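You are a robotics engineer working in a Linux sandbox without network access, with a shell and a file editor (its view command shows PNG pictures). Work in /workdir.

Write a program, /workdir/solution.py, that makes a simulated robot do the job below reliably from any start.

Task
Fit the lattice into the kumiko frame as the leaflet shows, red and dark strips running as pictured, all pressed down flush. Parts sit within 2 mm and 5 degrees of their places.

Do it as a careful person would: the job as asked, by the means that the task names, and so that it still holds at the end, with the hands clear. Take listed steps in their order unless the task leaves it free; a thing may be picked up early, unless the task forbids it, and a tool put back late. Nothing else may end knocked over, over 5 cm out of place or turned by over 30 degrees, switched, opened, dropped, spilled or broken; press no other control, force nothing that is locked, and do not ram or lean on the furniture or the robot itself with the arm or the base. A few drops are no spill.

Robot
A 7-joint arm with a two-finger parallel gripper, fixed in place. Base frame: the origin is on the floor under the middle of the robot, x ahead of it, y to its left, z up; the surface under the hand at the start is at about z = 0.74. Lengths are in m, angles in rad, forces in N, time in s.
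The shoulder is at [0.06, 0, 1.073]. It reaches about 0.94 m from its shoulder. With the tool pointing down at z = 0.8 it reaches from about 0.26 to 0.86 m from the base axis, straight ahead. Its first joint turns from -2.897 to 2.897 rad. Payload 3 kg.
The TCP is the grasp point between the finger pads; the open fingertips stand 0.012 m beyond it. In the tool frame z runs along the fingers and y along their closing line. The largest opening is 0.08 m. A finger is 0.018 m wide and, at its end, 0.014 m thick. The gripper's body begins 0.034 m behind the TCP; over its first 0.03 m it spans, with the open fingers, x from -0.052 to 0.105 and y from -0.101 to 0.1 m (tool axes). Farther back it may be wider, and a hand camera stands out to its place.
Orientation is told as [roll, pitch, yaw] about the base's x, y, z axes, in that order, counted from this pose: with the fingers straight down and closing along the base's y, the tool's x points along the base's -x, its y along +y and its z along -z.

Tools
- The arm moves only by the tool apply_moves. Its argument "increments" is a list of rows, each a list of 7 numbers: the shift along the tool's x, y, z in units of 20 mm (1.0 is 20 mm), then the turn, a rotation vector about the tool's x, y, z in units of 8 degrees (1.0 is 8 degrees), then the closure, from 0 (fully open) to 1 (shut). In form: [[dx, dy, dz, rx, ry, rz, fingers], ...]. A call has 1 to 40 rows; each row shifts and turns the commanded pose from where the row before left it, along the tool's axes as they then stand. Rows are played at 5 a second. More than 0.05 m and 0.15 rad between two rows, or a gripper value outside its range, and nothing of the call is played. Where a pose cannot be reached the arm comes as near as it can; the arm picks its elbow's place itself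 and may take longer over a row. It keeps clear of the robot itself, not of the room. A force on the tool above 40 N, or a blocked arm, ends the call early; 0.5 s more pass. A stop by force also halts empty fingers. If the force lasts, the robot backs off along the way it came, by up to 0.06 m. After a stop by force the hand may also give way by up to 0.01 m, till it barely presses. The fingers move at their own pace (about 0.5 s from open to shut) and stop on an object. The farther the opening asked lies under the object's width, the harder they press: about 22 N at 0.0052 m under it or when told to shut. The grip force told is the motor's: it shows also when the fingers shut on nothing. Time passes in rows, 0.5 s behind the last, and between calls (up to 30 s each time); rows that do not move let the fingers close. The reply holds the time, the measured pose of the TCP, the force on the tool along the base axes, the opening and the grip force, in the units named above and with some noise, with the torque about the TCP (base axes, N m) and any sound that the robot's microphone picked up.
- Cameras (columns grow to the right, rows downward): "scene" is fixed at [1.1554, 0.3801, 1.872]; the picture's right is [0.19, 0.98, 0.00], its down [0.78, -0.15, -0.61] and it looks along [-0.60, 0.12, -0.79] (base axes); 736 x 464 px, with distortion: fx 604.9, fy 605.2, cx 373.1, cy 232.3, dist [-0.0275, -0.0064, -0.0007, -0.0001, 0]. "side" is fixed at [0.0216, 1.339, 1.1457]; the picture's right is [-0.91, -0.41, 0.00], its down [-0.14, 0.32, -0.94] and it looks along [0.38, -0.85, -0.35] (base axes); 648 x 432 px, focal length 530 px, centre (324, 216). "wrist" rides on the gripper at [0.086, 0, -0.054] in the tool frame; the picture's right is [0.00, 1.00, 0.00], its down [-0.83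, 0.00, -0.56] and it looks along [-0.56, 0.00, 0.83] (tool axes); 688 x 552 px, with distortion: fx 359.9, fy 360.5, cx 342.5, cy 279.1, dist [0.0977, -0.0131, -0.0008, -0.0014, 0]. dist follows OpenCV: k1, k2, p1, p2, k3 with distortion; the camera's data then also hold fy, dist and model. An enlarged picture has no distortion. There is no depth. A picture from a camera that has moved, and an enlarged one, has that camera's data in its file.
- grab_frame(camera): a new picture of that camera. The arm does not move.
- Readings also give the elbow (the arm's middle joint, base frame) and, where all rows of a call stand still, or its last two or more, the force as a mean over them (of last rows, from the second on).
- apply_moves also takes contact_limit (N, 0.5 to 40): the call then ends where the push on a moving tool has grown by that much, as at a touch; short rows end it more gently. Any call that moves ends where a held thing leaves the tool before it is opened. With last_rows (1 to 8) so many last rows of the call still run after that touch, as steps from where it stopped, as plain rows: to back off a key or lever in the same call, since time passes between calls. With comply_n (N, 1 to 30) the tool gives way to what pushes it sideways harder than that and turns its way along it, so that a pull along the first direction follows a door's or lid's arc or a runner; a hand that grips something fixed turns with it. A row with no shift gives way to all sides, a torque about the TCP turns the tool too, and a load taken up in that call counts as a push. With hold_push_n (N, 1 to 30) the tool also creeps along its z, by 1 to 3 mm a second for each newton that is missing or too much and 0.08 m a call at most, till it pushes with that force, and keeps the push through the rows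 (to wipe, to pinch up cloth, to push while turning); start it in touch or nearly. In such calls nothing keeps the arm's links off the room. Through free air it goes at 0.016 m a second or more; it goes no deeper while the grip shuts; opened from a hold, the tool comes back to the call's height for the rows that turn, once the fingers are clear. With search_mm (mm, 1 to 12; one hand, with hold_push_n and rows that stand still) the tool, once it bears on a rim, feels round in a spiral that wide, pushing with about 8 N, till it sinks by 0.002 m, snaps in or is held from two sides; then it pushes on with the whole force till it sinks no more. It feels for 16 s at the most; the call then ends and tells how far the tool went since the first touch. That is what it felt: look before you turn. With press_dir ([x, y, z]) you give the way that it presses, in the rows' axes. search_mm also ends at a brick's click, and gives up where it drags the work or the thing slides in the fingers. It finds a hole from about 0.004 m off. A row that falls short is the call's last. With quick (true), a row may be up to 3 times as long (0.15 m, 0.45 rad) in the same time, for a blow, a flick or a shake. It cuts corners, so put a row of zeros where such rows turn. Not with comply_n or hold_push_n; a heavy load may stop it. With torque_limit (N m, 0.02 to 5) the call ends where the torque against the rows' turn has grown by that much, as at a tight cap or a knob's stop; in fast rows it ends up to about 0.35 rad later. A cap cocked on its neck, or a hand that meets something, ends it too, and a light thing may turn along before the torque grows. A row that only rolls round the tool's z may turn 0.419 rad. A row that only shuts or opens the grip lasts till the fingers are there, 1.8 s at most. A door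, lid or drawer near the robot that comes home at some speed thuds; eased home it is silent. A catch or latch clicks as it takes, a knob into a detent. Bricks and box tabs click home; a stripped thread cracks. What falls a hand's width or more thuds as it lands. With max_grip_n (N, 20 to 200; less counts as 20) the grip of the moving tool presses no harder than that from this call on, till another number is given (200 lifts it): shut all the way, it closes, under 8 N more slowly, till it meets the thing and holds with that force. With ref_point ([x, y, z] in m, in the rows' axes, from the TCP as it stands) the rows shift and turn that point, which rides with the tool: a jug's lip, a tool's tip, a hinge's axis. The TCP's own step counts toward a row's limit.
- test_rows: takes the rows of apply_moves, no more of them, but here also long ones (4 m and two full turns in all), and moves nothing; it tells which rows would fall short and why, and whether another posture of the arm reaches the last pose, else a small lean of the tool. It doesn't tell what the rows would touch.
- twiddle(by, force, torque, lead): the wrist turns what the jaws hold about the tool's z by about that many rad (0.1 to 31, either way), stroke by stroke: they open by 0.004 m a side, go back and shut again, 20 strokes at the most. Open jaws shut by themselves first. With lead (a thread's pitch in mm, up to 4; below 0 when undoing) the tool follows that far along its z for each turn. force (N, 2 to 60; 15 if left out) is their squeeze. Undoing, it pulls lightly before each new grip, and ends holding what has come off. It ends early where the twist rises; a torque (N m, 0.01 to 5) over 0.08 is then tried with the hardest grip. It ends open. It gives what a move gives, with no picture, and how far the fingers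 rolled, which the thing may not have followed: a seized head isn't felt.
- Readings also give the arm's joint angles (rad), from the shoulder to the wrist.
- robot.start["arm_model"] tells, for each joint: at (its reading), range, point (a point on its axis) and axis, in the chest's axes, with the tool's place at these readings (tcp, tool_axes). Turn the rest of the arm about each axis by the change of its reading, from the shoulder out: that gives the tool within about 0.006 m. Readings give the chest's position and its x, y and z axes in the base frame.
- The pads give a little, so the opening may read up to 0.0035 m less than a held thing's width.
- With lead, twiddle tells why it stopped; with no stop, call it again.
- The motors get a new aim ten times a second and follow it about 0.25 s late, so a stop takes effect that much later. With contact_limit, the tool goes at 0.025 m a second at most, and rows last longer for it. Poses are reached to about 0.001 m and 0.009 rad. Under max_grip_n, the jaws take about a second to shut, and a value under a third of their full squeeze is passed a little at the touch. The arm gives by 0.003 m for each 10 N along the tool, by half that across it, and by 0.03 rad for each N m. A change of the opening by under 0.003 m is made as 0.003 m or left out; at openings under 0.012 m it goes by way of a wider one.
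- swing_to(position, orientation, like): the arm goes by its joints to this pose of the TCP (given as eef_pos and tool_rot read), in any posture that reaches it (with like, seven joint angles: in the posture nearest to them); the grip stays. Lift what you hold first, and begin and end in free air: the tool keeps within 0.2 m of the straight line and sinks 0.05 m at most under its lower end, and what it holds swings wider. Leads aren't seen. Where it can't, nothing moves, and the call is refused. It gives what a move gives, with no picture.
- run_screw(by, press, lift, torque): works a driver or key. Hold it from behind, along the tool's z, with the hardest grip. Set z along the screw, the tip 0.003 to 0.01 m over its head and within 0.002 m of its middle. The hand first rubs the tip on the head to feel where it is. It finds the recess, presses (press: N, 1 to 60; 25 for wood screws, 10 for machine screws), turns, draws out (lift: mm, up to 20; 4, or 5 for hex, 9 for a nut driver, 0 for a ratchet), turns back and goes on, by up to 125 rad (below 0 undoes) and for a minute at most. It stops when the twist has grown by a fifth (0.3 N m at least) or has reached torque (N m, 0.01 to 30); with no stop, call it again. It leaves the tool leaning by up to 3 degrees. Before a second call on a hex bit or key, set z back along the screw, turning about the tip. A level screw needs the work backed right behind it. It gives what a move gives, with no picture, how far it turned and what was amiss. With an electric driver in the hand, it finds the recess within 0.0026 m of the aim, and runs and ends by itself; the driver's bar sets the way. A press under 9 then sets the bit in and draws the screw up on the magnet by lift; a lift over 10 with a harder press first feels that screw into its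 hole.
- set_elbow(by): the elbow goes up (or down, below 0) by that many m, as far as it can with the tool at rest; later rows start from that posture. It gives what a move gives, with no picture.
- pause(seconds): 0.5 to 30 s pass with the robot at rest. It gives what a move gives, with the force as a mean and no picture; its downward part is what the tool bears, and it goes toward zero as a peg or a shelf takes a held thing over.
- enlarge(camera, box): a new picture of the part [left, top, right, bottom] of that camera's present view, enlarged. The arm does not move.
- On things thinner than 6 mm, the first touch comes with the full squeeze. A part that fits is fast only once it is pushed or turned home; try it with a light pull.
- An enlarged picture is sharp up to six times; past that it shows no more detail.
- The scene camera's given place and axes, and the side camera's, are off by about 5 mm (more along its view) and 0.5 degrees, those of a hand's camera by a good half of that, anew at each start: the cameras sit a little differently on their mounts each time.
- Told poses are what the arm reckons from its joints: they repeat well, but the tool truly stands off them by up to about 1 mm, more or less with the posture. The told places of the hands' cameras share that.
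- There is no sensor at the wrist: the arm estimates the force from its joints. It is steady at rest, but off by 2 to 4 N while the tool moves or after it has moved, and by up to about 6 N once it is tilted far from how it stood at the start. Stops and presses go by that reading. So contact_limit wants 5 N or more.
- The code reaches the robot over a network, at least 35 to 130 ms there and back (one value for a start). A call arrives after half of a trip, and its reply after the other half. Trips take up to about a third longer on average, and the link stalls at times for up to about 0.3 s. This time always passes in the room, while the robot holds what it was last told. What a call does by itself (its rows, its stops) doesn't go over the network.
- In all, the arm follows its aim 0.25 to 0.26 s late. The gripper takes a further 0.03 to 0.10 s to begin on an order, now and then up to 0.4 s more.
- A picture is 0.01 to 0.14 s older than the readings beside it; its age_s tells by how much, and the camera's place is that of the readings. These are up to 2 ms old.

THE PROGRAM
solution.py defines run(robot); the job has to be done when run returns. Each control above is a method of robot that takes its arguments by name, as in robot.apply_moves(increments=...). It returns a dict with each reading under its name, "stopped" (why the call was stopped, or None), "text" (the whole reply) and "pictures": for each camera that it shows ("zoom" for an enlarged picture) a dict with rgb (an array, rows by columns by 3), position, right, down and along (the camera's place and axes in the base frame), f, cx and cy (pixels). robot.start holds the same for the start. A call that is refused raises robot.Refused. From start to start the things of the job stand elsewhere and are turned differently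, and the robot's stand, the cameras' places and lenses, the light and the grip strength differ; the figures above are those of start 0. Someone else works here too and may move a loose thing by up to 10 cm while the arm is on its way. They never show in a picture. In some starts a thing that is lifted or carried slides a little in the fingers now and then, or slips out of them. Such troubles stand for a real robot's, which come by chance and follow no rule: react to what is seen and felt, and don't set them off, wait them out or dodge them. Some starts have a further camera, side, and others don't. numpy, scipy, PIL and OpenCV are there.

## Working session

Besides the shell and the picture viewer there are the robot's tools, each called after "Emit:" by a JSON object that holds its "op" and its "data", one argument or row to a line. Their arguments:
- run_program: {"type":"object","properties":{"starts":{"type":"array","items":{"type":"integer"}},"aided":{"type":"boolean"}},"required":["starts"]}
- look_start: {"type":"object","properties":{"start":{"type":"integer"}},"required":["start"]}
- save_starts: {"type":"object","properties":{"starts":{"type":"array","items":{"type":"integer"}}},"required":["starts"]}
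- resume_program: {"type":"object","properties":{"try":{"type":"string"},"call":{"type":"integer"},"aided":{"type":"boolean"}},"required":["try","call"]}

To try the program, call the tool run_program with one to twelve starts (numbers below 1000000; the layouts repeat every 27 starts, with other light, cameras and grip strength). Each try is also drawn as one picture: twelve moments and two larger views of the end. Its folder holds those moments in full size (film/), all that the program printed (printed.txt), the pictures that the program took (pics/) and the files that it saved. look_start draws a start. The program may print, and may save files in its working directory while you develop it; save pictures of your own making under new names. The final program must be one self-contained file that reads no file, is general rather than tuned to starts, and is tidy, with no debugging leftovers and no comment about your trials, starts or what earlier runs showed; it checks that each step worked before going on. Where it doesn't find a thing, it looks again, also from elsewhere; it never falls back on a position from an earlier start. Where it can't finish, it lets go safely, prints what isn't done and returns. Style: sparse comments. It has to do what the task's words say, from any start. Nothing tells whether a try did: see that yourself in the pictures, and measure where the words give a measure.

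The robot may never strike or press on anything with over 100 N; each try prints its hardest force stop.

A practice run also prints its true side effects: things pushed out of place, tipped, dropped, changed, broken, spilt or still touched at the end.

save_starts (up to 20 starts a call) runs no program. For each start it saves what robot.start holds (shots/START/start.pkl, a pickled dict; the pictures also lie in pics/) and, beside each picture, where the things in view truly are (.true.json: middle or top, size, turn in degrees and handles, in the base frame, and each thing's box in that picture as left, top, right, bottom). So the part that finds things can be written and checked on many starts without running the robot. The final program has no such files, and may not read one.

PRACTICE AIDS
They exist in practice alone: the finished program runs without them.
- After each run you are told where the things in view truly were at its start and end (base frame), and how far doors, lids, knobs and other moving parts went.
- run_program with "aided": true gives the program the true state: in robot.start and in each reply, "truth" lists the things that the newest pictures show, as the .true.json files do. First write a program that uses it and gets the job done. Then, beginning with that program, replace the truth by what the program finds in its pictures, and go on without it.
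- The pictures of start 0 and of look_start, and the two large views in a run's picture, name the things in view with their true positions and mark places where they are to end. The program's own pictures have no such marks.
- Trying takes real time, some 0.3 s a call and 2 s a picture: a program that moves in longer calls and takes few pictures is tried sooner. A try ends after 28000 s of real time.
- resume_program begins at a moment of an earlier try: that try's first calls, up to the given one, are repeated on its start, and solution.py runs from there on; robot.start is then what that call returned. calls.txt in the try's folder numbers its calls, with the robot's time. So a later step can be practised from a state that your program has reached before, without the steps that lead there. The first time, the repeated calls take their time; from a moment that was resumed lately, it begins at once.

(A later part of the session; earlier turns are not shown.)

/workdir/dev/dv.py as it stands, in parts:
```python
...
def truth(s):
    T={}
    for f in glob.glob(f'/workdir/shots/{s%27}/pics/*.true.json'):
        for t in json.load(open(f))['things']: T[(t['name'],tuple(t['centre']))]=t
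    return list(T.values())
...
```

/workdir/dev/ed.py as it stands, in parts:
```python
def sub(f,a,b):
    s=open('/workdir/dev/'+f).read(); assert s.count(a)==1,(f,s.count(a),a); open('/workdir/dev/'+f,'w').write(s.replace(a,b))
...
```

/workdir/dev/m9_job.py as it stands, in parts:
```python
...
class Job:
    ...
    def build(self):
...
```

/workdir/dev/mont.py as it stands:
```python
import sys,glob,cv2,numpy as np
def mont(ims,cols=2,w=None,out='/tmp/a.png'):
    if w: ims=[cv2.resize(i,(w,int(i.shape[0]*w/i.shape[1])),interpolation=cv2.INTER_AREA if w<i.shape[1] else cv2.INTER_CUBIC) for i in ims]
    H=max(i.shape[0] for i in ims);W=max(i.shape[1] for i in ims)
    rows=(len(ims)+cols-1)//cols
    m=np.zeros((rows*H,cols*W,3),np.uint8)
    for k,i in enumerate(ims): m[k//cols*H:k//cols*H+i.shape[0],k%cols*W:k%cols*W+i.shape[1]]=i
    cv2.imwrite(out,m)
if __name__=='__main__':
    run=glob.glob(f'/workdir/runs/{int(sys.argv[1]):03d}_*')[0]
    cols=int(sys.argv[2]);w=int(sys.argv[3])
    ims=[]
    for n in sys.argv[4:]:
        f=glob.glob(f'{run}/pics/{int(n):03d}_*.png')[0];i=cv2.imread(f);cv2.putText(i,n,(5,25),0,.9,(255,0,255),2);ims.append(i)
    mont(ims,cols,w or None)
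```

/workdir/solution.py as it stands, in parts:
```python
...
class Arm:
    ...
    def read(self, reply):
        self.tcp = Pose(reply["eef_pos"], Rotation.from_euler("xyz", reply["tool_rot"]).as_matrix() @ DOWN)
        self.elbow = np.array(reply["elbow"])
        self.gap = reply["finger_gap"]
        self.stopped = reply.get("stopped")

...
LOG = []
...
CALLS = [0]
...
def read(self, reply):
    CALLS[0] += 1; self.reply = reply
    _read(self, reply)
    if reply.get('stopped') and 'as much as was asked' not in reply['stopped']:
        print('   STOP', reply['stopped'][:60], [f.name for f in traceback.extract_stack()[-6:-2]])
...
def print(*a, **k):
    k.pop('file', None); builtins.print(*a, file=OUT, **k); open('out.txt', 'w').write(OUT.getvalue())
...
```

```bash
cd /workdir/dev; cat m9_job.py; cat h_log.py h_run.py h_hard.py
```

```text
def places():
    """The lattice in kit axes, in the order of the leaflet."""
    z, cell = -HEIGHT / 2, (OPENING_HALF + BAR_AT + LONG.thick / 2) / 2
    found = [Part(LONG, level((0, at, z), 0)) for at in (-BAR_AT, BAR_AT)]
    found += [Part(SHORT, level((at, 0, z), 90 * DEG)) for at in (-BAR_AT, BAR_AT)]
    for kind, slant in ((RED, 45 * DEG), (DARK, -45 * DEG)):
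        for u, v in ((0, 0), (1, 1), (-1, 1), (-1, -1), (1, -1)):
            found.append(Part(kind, level((u * cell, v * cell, z), slant * (1 if u == v else -1))))
    return found


HALF_TURN = level((0, 0, 0), np.pi)
OVERHANG = 2.5 * MM
ENGAGED = 11.5 * MM
FLOOR = Boxes([block((-1, -1, -1), (1, 1, 0))])
BRINK = Edges([(-0.1 * X, 0.1 * X, Y, Z)], 3 * MM)


def winding(pose):
    return abs(heading(pose) - bearing(pose.p) - WIND_MIDDLE)


class Handler:
    """Finds loose parts and gets them into the fingers."""

    def __init__(self, room):
        self.room, self.arm = room, room.arm
        self.held = self.width = self.staged = None
        self.setbacks = []

    def inspect(self, part):
        """Looks at a part from close by and notes what lies around it; returns the part as it is now, or None."""
        room = self.room
        for _ in range(3):
            centre, views = part.pose.p, room.circle(part)
            found = [p for p in room.search(views, room.kit.into(centre), (0.13, 0.13))
                     if all(sum(view.shows(view.project(p.spine(2))) for view in views) > 1)]
            room.loose = found + [p for p in room.loose if p is not part and not any(p.overlaps(new) for new in found)]
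            same = [p for p in found if p.kind.colour == part.kind.colour and np.linalg.norm(p.pose.p - centre) < 0.05]
            if not same:
                print('  inspect: no', part.kind.name, np.round(room.kit.into(centre) * 1e3), 'q %.2f' % part.quality, len(LOG))
                return None
            part = min(same, key=lambda p: np.linalg.norm(p.pose.p - centre))
            print('  inspect', part.kind.name, np.round(room.kit.into(part.pose.p) * 1e3), 'tilt %.0f q %.2f' % (part.tilt / DEG, part.quality), len(LOG))
            if np.linalg.norm(part.pose.p - centre) < 0.015 and part.quality > 0.55:
                break
        return part

    def approach(self, part, pose):
        """Comes near to pose and makes sure that the part is still there."""
        self.room.travel(pose, rest=1)
        view = self.arm.picture()
        sight = sight_of(view, OUTLINES[part.kind], view.smooth, part.pose, self.room.kit)
        _, counts = fit_body([sight], part.pose, [0.001, 0.001, 0.0005, 0.03, 0.01, 0.01], np.array([1.5, 1, 0.8]) * MM)
        if counts[0, 1] > 8 and share(counts) < 0.4:
            raise Trouble(f"the {part.kind.name} has moved")

    def take(self, part, grip):
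        arm = self.arm
        arm.opening = grip.gap
        self.approach(part, backed(grip.pose, 0.025))
        arm.settle(backed(grip.pose, 0.018), LOOSE)
        for force in (8, 13):
            if stands(part):
                arm.go(grip.pose, stride=0.005, contact_limit=force)
            else:
                arm.go(grip.pose.shifted(-Z * 4 * MM), stride=0.002, contact_limit=force)
            short = arm.tcp.into(grip.pose.p)
            if short[2] < (2 if stands(part) else 0.7) * MM:
                break
            print('  take short', np.round(short * 1e3, 1), force)
        if short[2] > 3 * MM or abs(short[1]) > 3 * MM:
            raise Trouble("the fingers met something")
        self.room.loose.remove(part)
        self.close_on(Part(part.kind, grip.held.shifted(short * (1, 0, 1))), grip.across)
        self.lift(0.025)
        self.setbacks = [p for p in self.setbacks if np.linalg.norm(part.pose.p - p) > 0.02]

    def close_on(self, held, across):
        arm = self.arm
        arm.grip(0)
        arm.grip(0)
        self.held, self.width = held, arm.gap
        if abs(arm.gap + 0.7 * MM - 2 * held.half[across]) > (3.5 if across == ENDS else 1.5) * MM:
            print('  gap', arm.gap)
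            self.release()
            raise Trouble(f"the {held.kind.name} is not in the fingers")

    def lift(self, height):
        done = self.arm.go(self.arm.aim.shifted(Z * height), stride=0.008)
        self.check_hold()
        if not done:
            raise Trouble(f"stopped while lifting: {self.arm.stopped}")

    def check_hold(self):
        if self.arm.gap < min(self.width - 3 * MM, 2 * MM) or self.arm.gap < self.width - 0.01:
            kind, self.held = self.held.kind, None
            raise Trouble(f"the {kind.name} slipped out")

    def release(self):
        arm = self.arm
        arm.grip(arm.gap + 6 * MM)
        self.held = None
        arm.go(backed(arm.aim, 0.025), stride=0.008)

    def free_spot(self):
        """A place on the mat where the held part can be put and then be gripped squarely, and the hand's pose for it."""
        room, held = self.room, self.held
        now = self.arm.tcp @ held.pose
        obstacles, fingers = room.obstacles(), Boxes(finger_blocks(min(self.arm.gap + 8 * MM, FULL_GAP)))
        label = Boxes([block((*LABEL[0], MAT_Z), (*LABEL[1], 0), room.kit)])
        upright, rise, roll = stands(Part(held.kind, now)), half_rise(Part(held.kind, now)), lying(now)
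        grid = itertools.product(np.arange(-0.36, 0.37, 0.03), np.arange(-0.12, 0.13, 0.03), np.arange(12) * 30 * DEG)
        spots = sorted((room.kit @ level((u, v, MAT_Z + rise), yaw) for u, v, yaw in grid), key=lambda s: distance(s @ roll, now))
        hold = roll @ held.pose.inverse()
        hold = hold.shifted(Z * max(-rise - fingers.gaps(hold, FLOOR).min(), 0))
        for margin in (0.03, 0.015, 0.006):
            zone = Boxes([(Pose(Z * 0.005), (held.half[0] + margin / 2, 0.012 + margin, 0.003))])
            for spot in spots:
                goal = spot @ hold
                corners = room.kit.into(spot.out(BOX_GRID[::6] * (held.half + 0.012)))
                if (floor_level(corners) != MAT_Z).any() or spare_reach(goal) < 8 * MM:
                    continue
                if min(zone.gaps(spot, obstacles).min(), zone.gaps(spot, label).min() + margin) < 0:
                    continue
                if not clear(goal.shifted(Z * 2 * MM), fingers, obstacles, (1 * MM, 1 * MM, margin)):
                    continue
                grips = square_pinches(Part(held.kind, spot), obstacles) if upright else flat_pinches(Part(held.kind, spot @ roll), obstacles)
                if any(spare_reach(grip.pose) > 0.015 and clear(grip.pose, SHUT, obstacles, (-1, 0.01, 0.025)) for grip in grips):
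                    return Part(held.kind, spot @ roll), goal
        raise Trouble("no free spot on the mat")

    def set_down(self):
        """Puts the held part on a free spot."""
        arm, room, held = self.arm, self.room, self.held
        part, goal = self.free_spot()
        room.travel(goal.shifted(Z * 0.02), held.box)
        arm.settle(goal.shifted(Z * 0.012), LOOSE)
        self.check_hold()
        for force in (7, 12):
            arm.go(goal.shifted(-Z * 0.005), stride=0.002, contact_limit=force)
            if arm.tcp.p[2] < goal.p[2] + 1.5 * MM:
                break
        self.release()
        room.loose.append(part)
        self.staged = part
        return part

    def topple(self, part):
        """Pushes over a part that stands upside down on a free spot."""
        arm = self.arm
        over = hand(part.pose.p + Z * (TIP + 3.5 * MM), part.pose.yaw)
        over = min((over, over @ HALF_TURN), key=winding)
        arm.opening = 0.03
        self.room.travel(over, stride=0.01)
        arm.go(over.shifted(over.R[:, 1] * 0.022), stride=0.003, contact_limit=10)
        arm.go(arm.aim.shifted(Z * 0.025))
        part.pose = part.pose.shifted(over.R[:, 1] * 0.012) @ Pose(R=turn(X * 90 * DEG))
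        return part

    def free_ledge(self):
        """A pose for the held flat part on the mat's edge, with its lower edge sticking out past its balance."""
        room, held = self.room, self.held
        now = self.arm.tcp @ held.pose
        up, ledges = np.sign(now.R[2, 1]) * Z, []
        for out, along, *_ in frame_sides():
            reach = along[:2] @ MAT_HALF - held.half[0] - 0.01
            for at in np.linspace(-reach, reach, int(reach / 0.015) + 1):
                p = out * (abs(out[:2]) @ MAT_HALF + OVERHANG) + at * along + (0, MAT_SHIFT, MAT_Z + held.half[1])
                ledges.append(room.kit @ Pose(p, np.stack([np.cross(up, -out), up, -out], 1)))
        obstacles, fingers = room.obstacles(), Boxes(finger_blocks(HEIGHT + 10 * MM))
        others = Boxes([part.box for part in room.loose] + room.fixtures()[2:])
        for margin in (0.04, 0.012):
            body = Boxes([(Pose(), held.half + (0.008, 0.005, margin))])
            for ledge in sorted(ledges, key=lambda ledge: distance(ledge, now)):
                goal = ledge @ held.pose.inverse()
                if spare_reach(goal) > margin and body.gaps(ledge, others).min() > 0 \
                        and clear(goal.shifted(Z * 5 * MM), fingers, obstacles, (3 * MM, 5 * MM, margin)):
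                    return ledge
        raise Trouble("no free place at the mat's edge")

    def stand_up(self):
        """Lets the held flat part tip over the mat's edge between the fingers and takes it again, upright."""
        arm, held = self.arm, self.held
        held.pose.p[2] = TIP - held.half[1]
        ledge = self.free_ledge()
        out = -ledge.R[:, 2]
        self.room.travel((ledge @ held.pose.inverse()).shifted(Z * 0.025 - 0.025 * out), held.box, rest=1)
        view = arm.picture()
        view.hide([(arm.tcp @ held.pose, held.half)], 2 * MM)
        brink = Pose(ledge.p - OVERHANG * out - Z * held.half[1], np.stack([np.cross(out, Z), out, Z], 1))
        green = Sight(view, BRINK, -hues(view.smooth)[..., 0].astype(np.float32))
        found, counts = fit_body([green], brink, [1e-4, 0.003, 1e-4, 1e-3, 1e-3, 0.005], np.array([2.5, 1.5, 1]) * MM)
        if share(counts) > 0.5:
            ledge = found @ brink.inverse() @ ledge
        goal = ledge @ held.pose.inverse()
        arm.settle(goal.shifted(Z * 4 * MM), LOOSE / 2)
        self.check_hold()
        arm.go(goal.shifted(Z * 0.3 * MM), stride=0.002, rest=1)
        e = goal.into(arm.tcp.p)
        arm.grip(HEIGHT + 3.5 * MM)
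        print('  stand_up brink', np.round(brink.into(found.p) * 1e3, 2), counts, 'at', np.round(e * 1e3, 2), len(LOG))
        upright = level(ledge.p + Z * (TABLE_Z - MAT_Z - held.half[1] + HEIGHT / 2), ledge.yaw)
        self.close_on(Part(held.kind, goal.inverse() @ upright), FACES)
        self.lift(0.03)

    def restage(self, part, daring, skip=0):
        """Moves a part to a free spot by whatever grip it offers; None if it offers none."""
        grips = list(itertools.islice(any_pinches(part, self.room.obstacles(but=part), daring), skip + 1))
        if not grips:
            return None
        print('  stage', part.kind.name, np.round(grips[-1].pose.dbg, 3), grips[-1].roomy)
        self.take(part, grips[-1])
        return self.set_down()

    def shove(self, part):
        """Pushes or drags a part to where it can be gripped; None if there is no way to."""
        arm, shove = self.arm, next(shoves(self.room, part), None)
        if shove is None:
            return None
        print('  shove', part.kind.name, np.round(shove.shift @ self.room.kit.R * 1e3), shove.on_top)
        arm.opening = 0
        self.approach(part, shove.start.shifted(Z * 0.025))
        if shove.on_top:
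            arm.go(shove.start.shifted(-Z * 8 * MM), stride=0.002, contact_limit=8)
            print('   on top', np.round((arm.tcp.p - shove.start.p) * 1e3, 1))
            pressed = shove.start.shifted(Z * (arm.tcp.p[2] - shove.start.p[2] - 2 * MM))
            arm.go(pressed, pressed.shifted(shove.shift), stride=0.003, rest=2)
            print('   dragged', np.round((arm.tcp.p - shove.start.p - shove.shift) * 1e3, 1), arm.reply['force'])
        elif arm.go(shove.start, stride=0.005, contact_limit=8):
            arm.go(shove.start.shifted(shove.shift), stride=0.004, contact_limit=10)
            arm.go(arm.aim.shifted(-unit(shove.shift) * 4 * MM))
        arm.go(arm.aim.shifted(Z * 0.025), stride=0.005)
        part.pose = shove.end
        return part

    def make_room(self, part):
        """Takes away a neighbour that may be in the fingers' way; None if there is none."""
        room = self.room
        near = {other: Boxes([other.box]).distances(part.spine()).min() for other in room.loose if other is not part}
        for other in sorted(near, key=near.get):
            if near[other] < 0.05 and any(any_pinches(other, room.obstacles(but=other), 1)):
                other = self.inspect(other)
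                if other:
                    self.restage(other, 1)
                return part
        return None

    def shift(self, part, setbacks):
        """Brings a part to a better place; after setbacks, other ways are tried first."""
        ways = [lambda: self.restage(part, 1, setbacks), lambda: self.shove(part), lambda: self.make_room(part),
                lambda: self.restage(part, 2, setbacks), lambda: self.restage(part, 3, setbacks)]
        first = setbacks // 2 % len(ways)
        for way in ways[first:] + ways[:first]:
            moved = way()
            if moved:
                return moved
        raise Trouble(f"no way to grip a {part.kind.name}")

    def setbacks_at(self, part):
        return sum(np.linalg.norm(part.pose.p - p) < 0.015 for p in self.setbacks)

    def on_frame(self, part):
        return np.all(abs(self.room.kit.into(part.spine())[:, :2]) < FRAME_HALF - 5 * MM, 1).any()

    def choose(self, kind):
        """The part to deal with next: whatever lies on the frame, else the surest and easiest of this kind."""
        room = self.room
        strays = [p for p in room.loose if self.on_frame(p) and self.setbacks_at(p) < 4]
        own = sorted((p for p in room.loose if p.may_be(kind)), key=lambda p: (p.kind is not kind, -p.quality))
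        needed = kind.count - sum(p.kind is kind for p in room.fitted)
        if not strays + own:
            raise Trouble(f"no {kind.name} is in sight")
        return strays[0] if strays else min(own, key=lambda p: (
            self.setbacks_at(p), p not in own[:needed], not square_pinches(p, room.obstacles(but=p)), p.tilt // (5 * DEG)))

    def fetch(self, kind):
        """Gets a part of this kind into the fingers, upright and gripped squarely."""
        room, part = self.room, None
        for _ in range(14):
            if part not in room.loose or not part.may_be(kind):
                part = self.choose(kind)
            setbacks, staged = self.setbacks_at(part), part is self.staged
            self.setbacks.append(part.pose.p)
            part = self.inspect(part)
            if part is None or not (part.may_be(kind) or self.on_frame(part)):
                continue
            obstacles = room.obstacles(but=part)
            grips = square_pinches(part, obstacles) + flat_pinches(part, obstacles)
            if grips and setbacks < 2 and part.kind is kind:
                self.take(part, min(grips, key=lambda grip: winding(grip.pose)))
                if stands(part):
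                    return
                self.stand_up()
                part = self.set_down()
            elif staged and part.inverted:
                part = self.topple(part)
            else:
                part = self.shift(part, setbacks)
        raise Trouble(f"the {kind.name} does not come to stand")


class Job:
    def __init__(self, robot):
        self.arm = Arm(robot)
        self.room = Room(self.arm)
        self.handler = Handler(self.room)
        self.todo = places()
        self.rounds = 0

    def survey(self):
        room = self.room
        views = [] if self.rounds else room.locate()
        self.arm.opening = FULL_GAP
        views += room.sweep((-1) ** self.rounds)
        if self.rounds:
            views += self.look_at_frame()
        self.rounds += 1
        room.leaflet = find_leaflet(views, room.leaflet)
        room.loose = room.search(views, np.zeros(3), (0.56, 0.32))
        print('survey', [sum(p.kind is k for p in room.loose) for k in KINDS], 'leaflet', np.round(room.kit.into(room.leaflet.p) * 1e3), len(LOG))

    def look_at_frame(self):
        kit = self.room.kit
        return [view for u, v in ((-0.05, -0.04), (0, 0.03), (0.05, -0.04)) for view in self.room.view(kit.out([u, v, 0.2]), kit.p, 0.2)]

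    def over(self, place, height, along=0.0):
        """The hand pose with the fingertips this high over a place."""
        pose = hand(self.room.kit.out(place.pose.out(X * along) * (1, 1, 0) + Z * (TIP + height)), (self.room.kit @ place.pose).yaw)
        return min((pose, pose @ HALF_TURN), key=lambda option: abs(heading(option) - heading(self.arm.aim)) + (spare_reach(option) < 0) * 9)

    def frame_past_held(self, views, kit):
        held = self.handler.held
        for view in views:
            view.hide([(self.arm.tcp @ held.pose, held.half + (0.006, 0.001, 0.003))], 1.5 * MM)
        return fit_frame(views, kit, self.bars())

    def rest_on_rim(self, seat, force):
        """Rests the held part just beside its seat, which levels it, and measures it and the frame there."""
        arm, room, held = self.arm, self.room, self.handler.held
        aside = 4.5 * MM if held.kind.point else 8 * MM
        goal = room.kit @ seat @ Pose([0, aside, HEIGHT]) @ held.pose.inverse()
        room.travel(goal.shifted(Z * 0.012), held.box)
        arm.settle(goal.shifted(Z * 0.008), LOOSE)
        touched = not arm.go(goal.shifted(-Z * 0.01), stride=0.002, contact_limit=force)
        arm.play([arm.aim] * 2)
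        self.handler.check_hold()
        if not touched:
            raise Trouble("the part did not touch the frame")
        views = [arm.picture(), arm.picture(arm.tcp.out(held.pose.p + X * held.half[0])[None], 0.018)]
        kit, quality = self.frame_past_held(views, room.kit)
        local = kit.inverse() @ arm.tcp @ held.pose
        body = kit @ level((*local.p[:2], HEIGHT / 2), local.yaw)
        seen = fit_held(views, Part(held.kind, arm.tcp.inverse() @ body))
        print('  rest %d q %.2f %.2f' % (len(LOG) - 2, quality, seen.quality), np.round((seen.pose.p - held.pose.p) * 1e3, 1), np.round(turn_of(held.pose.R.T @ seen.pose.R) / DEG, 1), arm.gap)
        if quality < 0.5 or seen.quality < 0.25:
            return None
        self.handler.held = seen
        return kit

    def insert(self, place):
        """Lowers the held part into its place as far as the fingers let it, lets go and presses it home."""
        arm, handler = self.arm, self.handler
        seat = min((place.pose, place.pose @ HALF_TURN), key=lambda s: winding(self.room.kit @ s @ handler.held.pose.inverse()))
        for attempt, aside in enumerate((0, 0.3 * MM, -0.3 * MM)):
            kit = self.rest_on_rim(seat, 15 if attempt else 9)
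            arm.go(arm.aim.shifted(Z * 4 * MM), stride=0.002)
            if kit is None:
                continue
            held = handler.held
            goal = kit @ seat @ Pose(Y * aside) @ held.pose.inverse()
            arm.settle(goal.shifted(Z * (HEIGHT + 2 * MM)))
            handler.check_hold()
            for force in (10, 20):
                arm.go(goal.shifted(-Z * force * 0.4 * MM), stride=0.0015, contact_limit=force)
                proud = arm.tcp.p[2] - goal.p[2]
                if place.kind is DARK or not 4 * MM < proud < ENGAGED:
                    break
            handler.check_hold()
            print('  insert', place.kind.name, np.round(goal.into(arm.tcp.p) * 1e3, 2), 'force', force, CALLS, len(LOG) - 1)
            there = goal.shifted(Z * proud)
            if proud > ENGAGED and self.pull_out(kit):
                continue
            handler.release()
            if self.press(place):
                return
            arm.opening = 0.016
            self.room.travel(there.shifted(Z * 0.025), rest=3)
            arm.go(there.shifted(-Z * MM), stride=0.003, contact_limit=8)
            handler.close_on(held, FACES)
            if not self.pull_out(kit):
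                handler.release()
                break
        raise Trouble(f"the {place.kind.name} does not go in")

    def pull_out(self, kit):
        """Draws the held part out of its place; if the frame comes along, puts it back and returns False."""
        arm, start = self.arm, self.arm.aim
        self.handler.lift(7 * MM)
        arm.play([arm.aim])
        found, quality = self.frame_past_held([arm.picture()], kit)
        print('  pull_out', np.round(kit.into(found.p) * 1e3, 1), quality)
        if quality < 0.5 or found.p[2] > kit.p[2] + 1.5 * MM:
            arm.go(start.shifted(-Z * 3 * MM), stride=0.002, contact_limit=8)
            return False
        self.handler.lift(HEIGHT)
        return True

    def press(self, place):
        """Presses a part down with the shut fingers; True if it then sits flush."""
        arm, heights = self.arm, []
        arm.opening = 0
        for along in (0,) if place.kind.point else (0, -0.056, 0.056):
            pose = self.over(place, 0, along)
            self.room.travel(pose.shifted(Z * 0.02), rest=2)
            for force in (15, 25, 32):
                arm.go(pose.shifted(-Z * (force * 0.3 + 3) * MM), stride=0.002, contact_limit=force)
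                proud = arm.tcp.p[2] - pose.p[2]
                print('   press', force, round(proud * 1e3, 2), arm.reply.get('sounds'))
                if proud < 0.8 * MM:
                    break
            heights.append(proud)
            arm.go(pose.shifted(Z * 0.02))
        return max(np.abs(heights[-2:])) < 2 * MM

    def bars(self):
        return [self.room.kit.into(part.pose.p) for part in self.room.fitted if not part.kind.point]

    def is_filled(self, place):
        for height in (0.06, 0.1):
            self.room.travel(self.over(place, height), rest=1)
            view = self.arm.picture()
            kit, quality = fit_frame([view], self.room.kit, self.bars())
            if shows_fitted(view, Part(place.kind, (kit if quality > 0.5 else self.room.kit) @ place.pose)):
                return True
        return False

    def put_away(self):
        """Empties the hand and draws it back."""
        arm, handler = self.arm, self.handler
        if handler.held and arm.gap > 2 * MM:
            handler.width = arm.gap
            handler.lift(0.02)
            handler.set_down()
        handler.held = None
        arm.go(backed(arm.aim, 0.02))

    def fill(self, place):
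        inserted, troubled = False, False
        for _ in range(8):
            try:
                if troubled:
                    self.put_away()
                    if inserted and self.is_filled(place) and self.press(place):
                        return
                    inserted = False
                    self.survey()
                self.handler.fetch(place.kind)
                inserted = True
                self.insert(place)
                if self.is_filled(place):
                    return
                raise Trouble(f"the {place.kind.name} is not seen in its place")
            except (Trouble, self.arm.robot.Refused) as trouble:
                print(f"Trying again: {trouble}.", CALLS, len(LOG))
                troubled = True
        raise Trouble(f"a {place.kind.name} could not be fitted")

    def build(self):
        self.survey()
        while self.todo:
            self.fill(self.todo[0])
            place = self.todo.pop(0)
            self.room.fitted.append(Part(place.kind, self.room.kit @ place.pose))
        if not all(self.press(place) for place in places() if place.kind is SHORT):
            raise Trouble("the bars are not flush")
        self.room.travel(self.over(places()[4], 0.15))

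    def give_up(self):
        """Puts down what the hand holds, on the spot if need be, and lifts the hand clear."""
        arm = self.arm
        try:
            self.put_away()
        except (Trouble, arm.robot.Refused):
            if arm.gap > 2 * MM:
                arm.go(arm.aim.shifted(Z * (ROUGH_TOP + TABLE_Z - arm.aim.p[2])), stride=0.004, contact_limit=7)
                self.handler.release()
        arm.go(arm.aim.shifted(Z * 0.04))


def run(robot):
    job = Job(robot)
    try:
        job.build()
        print("The lattice is fitted and pressed flush.")
    except (Trouble, robot.Refused) as trouble:
        job.give_up()
        print(f"Not done: {trouble}. Still to fit: {', '.join(place.kind.name for place in job.todo) or 'nothing'}.")
import pickle, time, traceback
np.set_printoptions(suppress=True, linewidth=200, precision=3)
LOG = []
_framed = Arm.framed
def framed(self, picture):
    view = _framed(self, picture)
    view.n = len(LOG)
    LOG.append(dict(pic={k: v for k, v in picture.items() if k != 'rgb'}, png=cv2.imencode('.png', picture['rgb'])[1], tcp=(self.tcp.p, self.tcp.R), gap=self.gap, mount=self.mount.copy()))
    return view
Arm.framed = framed
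def save_log(**more):
    pickle.dump(dict(views=LOG, **more), open('log.pkl', 'wb'))
def pr(p): return (p.p, p.R)

CALLS = [0]
_read = Arm.read
def read(self, reply):
    CALLS[0] += 1; self.reply = reply
    _read(self, reply)
    if reply.get('stopped') and 'as much as was asked' not in reply['stopped']:
        print('   STOP', reply['stopped'][:60], [f.name for f in traceback.extract_stack()[-6:-2]])
Arm.read = read
import builtins, io
OUT = io.StringIO()
def print(*a, **k):
    k.pop('file', None); builtins.print(*a, file=OUT, **k); open('out.txt', 'w').write(OUT.getvalue())
TRACK = []
_read2 = Arm.read
def read2(self, reply):
    _read2(self, reply); TRACK.append((self.tcp.p, self.tcp.R, reply.get('elbow'), reply.get('joint angles'), np.array(reply['force']), len(LOG)))
Arm.read = read2
_run = run
_init = Job.__init__
def init(self, robot):
    global JOB
    _init(self, robot); JOB = self
Job.__init__ = init
def run(robot):
    try:
        _run(robot)
    except Exception:
        print(traceback.format_exc())
    print('END', CALLS, JOB.arm.reply.get('clock'))
    save_log(kit=pr(JOB.room.kit or Pose()), leaflet=pr(JOB.room.leaflet or Pose()), mount=JOB.arm.mount, gains=JOB.arm.gains, track=TRACK)
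def build(self):
    self.survey()
    room, handler = self.room, self.handler
    hard = [p for p in room.loose if p.quality > 0.5 and not (stands(p) and any(any_pinches(p, room.obstacles(but=p), 0)))]
    print('hard', [(p.kind.name, np.round(room.kit.into(p.pose.p) * 1e3)[:2].tolist()) for p in hard])
    for target in hard:
        where = [target.pose.p]
        handler.choose = lambda kind: min((p for p in room.loose if p.kind is kind), key=lambda p: np.linalg.norm(p.pose.p - where[0]))
        for attempt in range(4):
            try:
                handler.fetch(target.kind)
                print('FETCHED', target.kind.name, attempt, CALLS, len(LOG))
                handler.set_down()
                break
            except (Trouble, self.arm.robot.Refused) as trouble:
                print(f"Trying again: {trouble}.", CALLS, len(LOG))
                self.put_away()
                self.survey()
    self.todo = []
Job.build = build
```

```bash
cd /workdir/dev; cat ed.py dv.py; grep -n "print(\|dbg\|e = goal" m*.py | cut -c1-90; grep -h "^   press 15" ../runs/025*/out.txt | awk '{print $3}' | sort -n | awk '{a[NR]=$1} END{print a[int(NR*.02)+1],a[int(NR*.1)],a[int(NR*.5)],a[int(NR*.9)],NR}'; for f in ../runs/025*/out.txt; do echo $f $(grep "^   press" $f | awk '$3<2.5{print $3}' | sort -n | awk '{a[NR]=$1} END{print a[1],a[int(NR*.5)],a[NR],NR}'); done; grep -h -A2 "stand_up" ../runs/02[345]*/out.txt | grep -v "^--" | cut -c1-110 | grep -B1 -A1 "gap\|Trying\|STOP" | head -60
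```

```text
def sub(f,a,b):
    s=open('/workdir/dev/'+f).read(); assert s.count(a)==1,(f,s.count(a),a); open('/workdir/dev/'+f,'w').write(s.replace(a,b))
def between(f,a,b,new):
    s=open('/workdir/dev/'+f).read(); assert s.count(a)==1,(f,s.count(a),a); i=s.index(a); j=s.index(b,i+1) if b else len(s); open('/workdir/dev/'+f,'w').write(s[:i]+new+s[j:])
import sys,glob,json,pickle,os,re,time
import numpy as np,cv2
np.set_printoptions(suppress=True,linewidth=200,precision=3)
sys.path.insert(0,'/workdir/dev')
from mont import mont
def load(g):
    for f in sorted(glob.glob('/workdir/dev/m[0-9]_*.py')): exec(compile(open(f).read(),f,'exec'),g)
def start(s): return pickle.load(open(f'/workdir/shots/{s}/start.pkl','rb'))
def truth(s):
    T={}
    for f in glob.glob(f'/workdir/shots/{s%27}/pics/*.true.json'):
        for t in json.load(open(f))['things']: T[(t['name'],tuple(t['centre']))]=t
    return list(T.values())
def rundir(n): return glob.glob(f'/workdir/runs/{n:03d}_*')[0]
def pic(run,n,cam='*'):
    f=glob.glob(f'{rundir(run)}/pics/{n:03d}_{cam}.png')[0]
    p=json.load(open(f[:-3]+'json'));p['rgb']=cv2.imread(f)[:,:,::-1].copy();return p
def loadlog(g,n,s):
    L=pickle.load(open(f'/workdir/runs/{n:03d}_start{s}/log.pkl','rb'))
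    a=g['Arm'].__new__(g['Arm']);V=[]
    for e in L['views']:
        a.mount=L.get('mount',e['mount']);a.tcp=g['Pose'](*e['tcp']);a.gap=e['gap'];a.gains=L.get('gains',np.ones(3))
        p=dict(e['pic']);p['rgb']=cv2.imdecode(e['png'],1);v=a.framed(p);v.gap=a.gap;v.tag=e.get('tag');V.append(v)
    return L,V,a
m7_grasp.py:85:            found.pose.dbg = option
m8_hold.py:67:    print('   shows', part.kind.name, counts, colour_of(Part(part.kind, pose
m9_job.py:41:                print('  inspect: no', part.kind.name, np.round(room.kit.into
m9_job.py:44:            print('  inspect', part.kind.name, np.round(room.kit.into(part.po
m9_job.py:71:            print('  take short', np.round(short * 1e3, 1), force)
m9_job.py:85:            print('  gap', arm.gap)
m9_job.py:200:        e = goal.into(arm.tcp.p)
m9_job.py:202:        print('  stand_up brink', np.round(brink.into(found.p) * 1e3, 2), co
m9_job.py:212:        print('  stage', part.kind.name, np.round(grips[-1].pose.dbg, 3), gr
m9_job.py:221:        print('  shove', part.kind.name, np.round(shove.shift @ self.room.ki
m9_job.py:226:            print('   on top', np.round((arm.tcp.p - shove.start.p) * 1e3, 1
m9_job.py:229:            print('   dragged', np.round((arm.tcp.p - shove.start.p - shove.
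m9_job.py:321:        print('survey', [sum(p.kind is k for p in room.loose) for k in KINDS
m9_job.py:355:        print('  rest %d q %.2f %.2f' % (len(LOG) - 2, quality, seen.quality
m9_job.py:380:            print('  insert', place.kind.name, np.round(goal.into(arm.tcp.p)
m9_job.py:381:            there = goal.shifted(Z * proud)
m9_job.py:402:        print('  pull_out', np.round(kit.into(found.p) * 1e3, 1), quality)
m9_job.py:419:                print('   press', force, round(proud * 1e3, 2), arm.reply.ge
m9_job.py:465:                print(f"Trying again: {trouble}.", CALLS, len(LOG))
m9_job.py:495:        print("The lattice is fitted and pressed flush.")
m9_job.py:498:        print(f"Not done: {trouble}. Still to fit: {', '.join(place.kind.nam
-0.37 -0.23 0.25 1.26 284
../runs/025_start13/out.txt 0.16 0.39 0.61 28
../runs/025_start54/out.txt -0.56 -0.27 -0.02 28
../runs/025_start55/out.txt -0.09 0.29 0.66 28
../runs/025_start63/out.txt 0.04 0.31 0.58 28
../runs/025_start65/out.txt 0.3 0.41 0.8 28
../runs/025_start68/out.txt -0.04 0.18 0.47 28
../runs/025_start71/out.txt -0.46 -0.12 0.2 28
../runs/025_start72/out.txt 0.86 1.5 1.98 81
../runs/025_start74/out.txt -6.02 0.05 0.29 29
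../runs/025_start75/out.txt -0.09 0.08 0.36 28
  stand_up brink [-0.   -0.32 -0.  ] [[36 36]] at [-0.12 -0.04 -0.64] 28
   STOP stopped in row 1: the force on the tool passed its limit at  ['stand_up', 'close_on', 'grip', 'play']
  gap 0.0
Trying again: the dark strip is not in the fingers. [79] 28
  stand_up brink [-0.  -0.7 -0. ] [[35 35]] at [ 0.48  0.26 -0.3 ] 21
--
  stand_up brink [-0.   -0.92 -0.  ] [[36 36]] at [-0.35  0.04 -0.16] 105
   STOP stopped in row 1: the force on the tool passed its limit at  ['stand_up', 'close_on', 'grip', 'play']
  inspect red strip [-360.    0.  -11.] tilt 0 q 0.78 108
--
  stand_up brink [-0. -0.  0.] [[35 35]] at [ 0.11 -0.06 -1.95] 142
   STOP stopped in row 4: the held thing left the tool; the commande ['stand_up', 'lift', 'go', 'play']
Trying again: the dark strip slipped out. [584] 142
survey [0, 0, 0, 1] leaflet [ 29. 195. -27.] 152
--
  stand_up brink [-0.  -0.5 -0. ] [[22 36]] at [ 0.39  0.06 -0.98] 81
  gap 0.0
Trying again: the red strip is not in the fingers. [384] 81
  stand_up brink [ 0.   -0.23 -0.  ] [[20 36]] at [ 0.04  0.4  -0.69] 100
  gap 0.0
Trying again: the red strip is not in the fingers. [438] 100
  stand_up brink [-0.   -0.77 -0.  ] [[36 36]] at [-0.09  0.14 -0.65] 145
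  inspect dark strip [360.  59. -10.] tilt 0 q 0.80 148
   STOP stopped in row 6: the held thing left the tool; the commande ['rest_on_rim', 'travel', 'go', 'play']
  stand_up brink [-0.   -0.13 -0.  ] [[35 35]] at [-0.07  0.32 -0.92] 147
--
  rest 79 q 0.99 0.64 [ 0.7 -0.9 -0.6] [ 1.3 -0.1  0.2] 0.0054
   STOP stopped in row 3: the held thing left the tool; the commande ['stand_up', 'travel', 'go', 'play']
Trying again: stopped on the way: stopped in row 3: the held thing left the tool; the commanded pose is now th
survey [1, 2, 5, 5] leaflet [ -1. 189. -27.] 134
--
  stand_up brink [-0.   -0.11 -0.  ] [[34 34]] at [-0.13  0.01 -0.28] 205
   STOP stopped in row 1: the force on the tool passed its limit at  ['stand_up', 'close_on', 'grip', 'play']
  inspect red strip [-331. -121.  -11.] tilt 0 q 0.91 208
```

```bash
cd /workdir/dev; cat h_flip.py; cat > mark.py <<'P'
import re
from ed import sub
for f in ('m7_grasp.py','m8_hold.py','m9_job.py'):
    L=open(f).read().split('\n')
    for i,l in enumerate(L):
        s=l.strip()
        if (s.startswith("print('") or s.startswith('found.pose.dbg') or s.startswith('e = goal.into')) and not l.endswith('#D'):
            L[i]=l+'  #D'
    open(f,'w').write('\n'.join(L))
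sub('m9_job.py','''print(f"Trying again: {trouble}.", CALLS, len(LOG))''','''print(f"Trying again: {trouble}.")
                print('   at', CALLS, len(LOG))  #D''')
P
python3 mark.py
cat > build.sh <<'E'
#!/bin/bash
# build.sh [hook files...]: concatenates the modules (and dev-only hooks) into solution.py; without hooks, lines ending in #D are left out
cd /workdir/dev
python3 - "$@" <<'P'
import sys,glob
parts=[open(f).read().strip('\n') for f in sorted(glob.glob('m[0-9]_*.py'))+sys.argv[1:]]
text='\n\n\n'.join(parts)+'\n'
if len(sys.argv)==1: text='\n'.join(l for l in text.split('\n') if not l.endswith('#D'))
open('../solution.py','w').write(text)
P
python3 -m py_compile ../solution.py && wc -l ../solution.py
E
./build.sh; grep -n "print(\|LOG\|CALLS\|reply" ../solution.py; python3 -m pyflakes ../solution.py 2>&1 | head; grep -c stand_up\ brink ../runs/025*/out.txt
```

```text
def run(robot):
    global OVERHANG
    job = Job(robot); room, arm = job.room, job.arm
    def topple(part):
        job.take(part, min(square_pinches(room, part), key=lambda grip: job.awkward(grip.pose)))
        spot = job.free_spot()
        goal = spot @ Pose(Z * 3 * MM, turn(X * 27 * DEG)) @ job.held.pose.inverse()
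        room.travel(goal.shifted(Z * .02), job.held.box)
        arm.go(goal, stride=.003, contact_limit=6)
        arm.grip(.04); kind = job.held.kind; job.held = None
        arm.go(arm.aim.shifted(Z * .03))
        room.loose.append(Part(kind, spot))
        return job.inspect(room.loose[-1])
    try:
        job.survey()
        if abs(room.kit.p[1]) < .2:
            arm.opening = 0
            spot = room.kit.out([0, -.22, TABLE_Z]); yaw = room.kit.yaw + np.pi / 2
            room.travel(hand(spot + Z * .06, yaw))
            for pitch, roll in ((0, 0), (-10, 0), (-20, 0), (20, 0), (35, 0), (0, 10), (0, 20), (0, 0)):
                pose = hand(spot, yaw + (np.pi / 2 if roll else 0), pitch * DEG, roll * DEG)
                low = lambda t: min(t.out([(x, y, TIP) for x in (-.009, .009) for y in (-.014, .014)])[:, 2]) - spot[2]
                pose = pose.shifted(-Z * low(pose))
                arm.go(pose.shifted(Z * .012), rest=1)
                arm.go(pose.shifted(-Z * .008), stride=.002, contact_limit=6)
                print('touch', pitch, roll, round(low(arm.tcp) * 1e3, 2), arm.force)
                arm.go(pose.shifted(Z * .03))
        for kind in (RED, SHORT):
            part = min((p for p in room.loose if p.kind is kind and square_pinches(room, p)), key=lambda p: np.linalg.norm(p.pose.p - SHOULDER))
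            part = job.inspect(part)
            for OVERHANG in np.array([3, 2, 4]) * MM:
                try:
                    if part.tilt < .1: part = topple(part)
                    print('flat', part.tilt / DEG, part.quality, 'overhang', OVERHANG)
                    job.take(part, min(flat_pinches(room, part), key=lambda grip: job.awkward(grip.pose)))
                    job.stand_up()
                    job.set_down(job.free_spot())
                    part = job.inspect(room.loose[-1])
                    print('after', part.tilt / DEG, part.quality)
                except (Trouble, ValueError) as e:
                    print('trouble', e); break
    except Exception:
        print(traceback.format_exc())
    save_log(kit=pr(room.kit), leaflet=pr(room.leaflet), mount=arm.mount)
1859 ../solution.py
380:    def read(self, reply):
381:        self.tcp = Pose(reply["eef_pos"], Rotation.from_euler("xyz", reply["tool_rot"]).as_matrix() @ DOWN)
382:        self.elbow = np.array(reply["elbow"])
383:        self.gap = reply["finger_gap"]
384:        self.stopped = reply.get("stopped")
1826:                print(f"Trying again: {trouble}.")
1856:        print("The lattice is fitted and pressed flush.")
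1859:        print(f"Not done: {trouble}. Still to fit: {', '.join(place.kind.name for place in job.todo) or 'nothing'}.")
python3.13: No module named pyflakes
../runs/025_start13/out.txt:2
../runs/025_start54/out.txt:0
../runs/025_start55/out.txt:1
../runs/025_start63/out.txt:1
../runs/025_start65/out.txt:1
../runs/025_start68/out.txt:1
../runs/025_start71/out.txt:0
../runs/025_start72/out.txt:1
../runs/025_start74/out.txt:2
../runs/025_start75/out.txt:0
```

Emit:
{"op": "run_program", "data": {
  "starts": [5]
}}

```text
start 5: the program ran to its end; ended at 1025 s after 720 calls; force stops 0; side effects: none; picture: runs/026_start5/film.png
truly, at the start (base frame, m): long lattice bar middle [0.837, 0.19, 0.756], turned -89.0 degrees; short lattice bar middle [0.837, -0.32, 0.756], turned -91.0 degrees; long lattice bar middle [0.88, 0.237, 0.756], turned -90.0 degrees; short lattice bar middle [0.795, -0.32, 0.756], turned -89.0 degrees; red padauk strip middle [0.708, 0.169, 0.756], turned -116.0 degrees; dark walnut strip middle [0.723, -0.237, 0.756], turned -46.0 degrees; red padauk strip middle [0.856, -0.058, 0.756], turned 79.0 degrees; dark walnut strip middle [0.727, -0.44, 0.756], turned 120.0 degrees; red padauk strip middle [0.58, 0.092, 0.756], turned 57.0 degrees; dark walnut strip middle [0.569, -0.089, 0.756], turned 22.0 degrees; red padauk strip middle [0.644, 0.195, 0.756], turned -149.0 degrees; dark walnut strip middle [0.737, -0.354, 0.756], turned -57.0 degrees; red padauk strip middle [0.674, 0.069, 0.756], turned -174.0 degrees; dark walnut strip middle [0.638, -0.346, 0.756], turned -175.0 degrees
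truly, at the end (base frame, m): long lattice bar middle [0.744, -0.065, 0.759], turned -90.0 degrees; short lattice bar middle [0.716, -0.093, 0.759], turned 180.0 degrees; long lattice bar middle [0.688, -0.065, 0.759], turned -90.0 degrees; short lattice bar middle [0.716, -0.037, 0.759], turned 0.0 degrees; red padauk strip middle [0.716, -0.065, 0.759], turned 135.0 degrees; dark walnut strip middle [0.772, -0.121, 0.759], turned 45.0 degrees; red padauk strip middle [0.66, -0.009, 0.759], turned -46.0 degrees; dark walnut strip middle [0.772, -0.009, 0.759], turned 135.0 degrees; red padauk strip middle [0.772, -0.121, 0.759], turned -45.0 degrees; dark walnut strip middle [0.66, -0.009, 0.759], turned 45.0 degrees; red padauk strip middle [0.66, -0.121, 0.759], turned -135.0 degrees; dark walnut strip middle [0.716, -0.065, 0.759], turned 45.0 degrees; red padauk strip middle [0.772, -0.009, 0.759], turned -135.0 degrees; dark walnut strip middle [0.66, -0.121, 0.759], turned 135.0 degrees; oak kumiko frame middle [0.716, -0.065, 0.758], turned -90.0 degrees; kumiko kit board middle [0.725, -0.065, 0.748], turned -90.0 degrees
The lattice is fitted and pressed flush.
```

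```bash
cd /workdir/dev; python3 - <<'P'
from dv import *
for s in range(27):
    T=truth(s)
    f=[t for t in T if 'frame' in t['name']]; b=[t for t in T if 'board' in t['name']]
    if s==0: print(f[:1],b[:1],set(t['name'] for t in T))
    if f and b:
        f,b=f[0],b[0]; a=np.radians(b['turn_deg'] if 'turn_deg' in b else b.get('turn',0))
        d=np.array(f['centre'])-b['centre']
        print(s,np.round(d*1e3,1),[ (k,f[k],b[k]) for k in f if 'turn' in k or 'yaw' in k], end=' | ')
P
grep -h "stand_up brink" ../runs/02[345]*/out.txt | awk '{print $4,$5,$6,$7}' | tr '\n' ';'
```

```text
[{'name': 'oak kumiko frame', 'centre': [0.403, 0.566, 0.758], 'size': [0.21, 0.194, 0.018], 'yaw': 135.0, 'tilt': 0, 'foot_top_z': [0.749, 0.767], 'box': [328, 216, 451, 322]}] [] {'long lattice bar', 'oak kumiko frame', 'red padauk strip', 'kumiko leaflet', 'dark walnut strip', 'short lattice bar'}
4 [-10.   0.  10.] [('yaw', -90.0, -90.0)] | 8 [-10.   0.  10.] [('yaw', -90.0, -90.0)] | 10 [-10.   0.  10.] [('yaw', -90.0, -90.0)] | 14 [-10.   0.  10.] [('yaw', -90.0, -90.0)] | 17 [-10.   0.  10.] [('yaw', -90.0, -90.0)] | 19 [-10.   0.  10.] [('yaw', -90.0, -90.0)] | 20 [-10.   0.  10.] [('yaw', -90.0, -90.0)] | 21 [-10.   0.  10.] [('yaw', -90.0, -90.0)] | 22 [-10.   0.  10.] [('yaw', -90.0, -90.0)] | 24 [-10.   0.  10.] [('yaw', -90.0, -90.0)] | 25 [-10.   0.  10.] [('yaw', -90.0, -90.0)] | -0.32 -0. ] [[36;-0.7 -0. ] [[35;0.4 -0. ] [[20;-1.58 -0. ] [[34;0. -0.45 -0. ];-0.4 0. ] [[30;-0.92 -0. ] [[36;0. -1.17 0. ];0. -0.18 -0. ];-0.29 -0. ] [[35;0. -0.77 0. ];-0.37 -0. ] [[35;-0. 0.] [[35 35]];-0.13 -0. ] [[34;-0.5 -0. ] [[22;0. -0.23 -0. ];-0.77 -0. ] [[36;-0.13 -0. ] [[35;-0.63 -0. ] [[35;-1.41 -0. ] [[33;1.01 -0.01] [[35 35]];-1.18 -0. ] [[34;-0.11 -0. ] [[34;
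```

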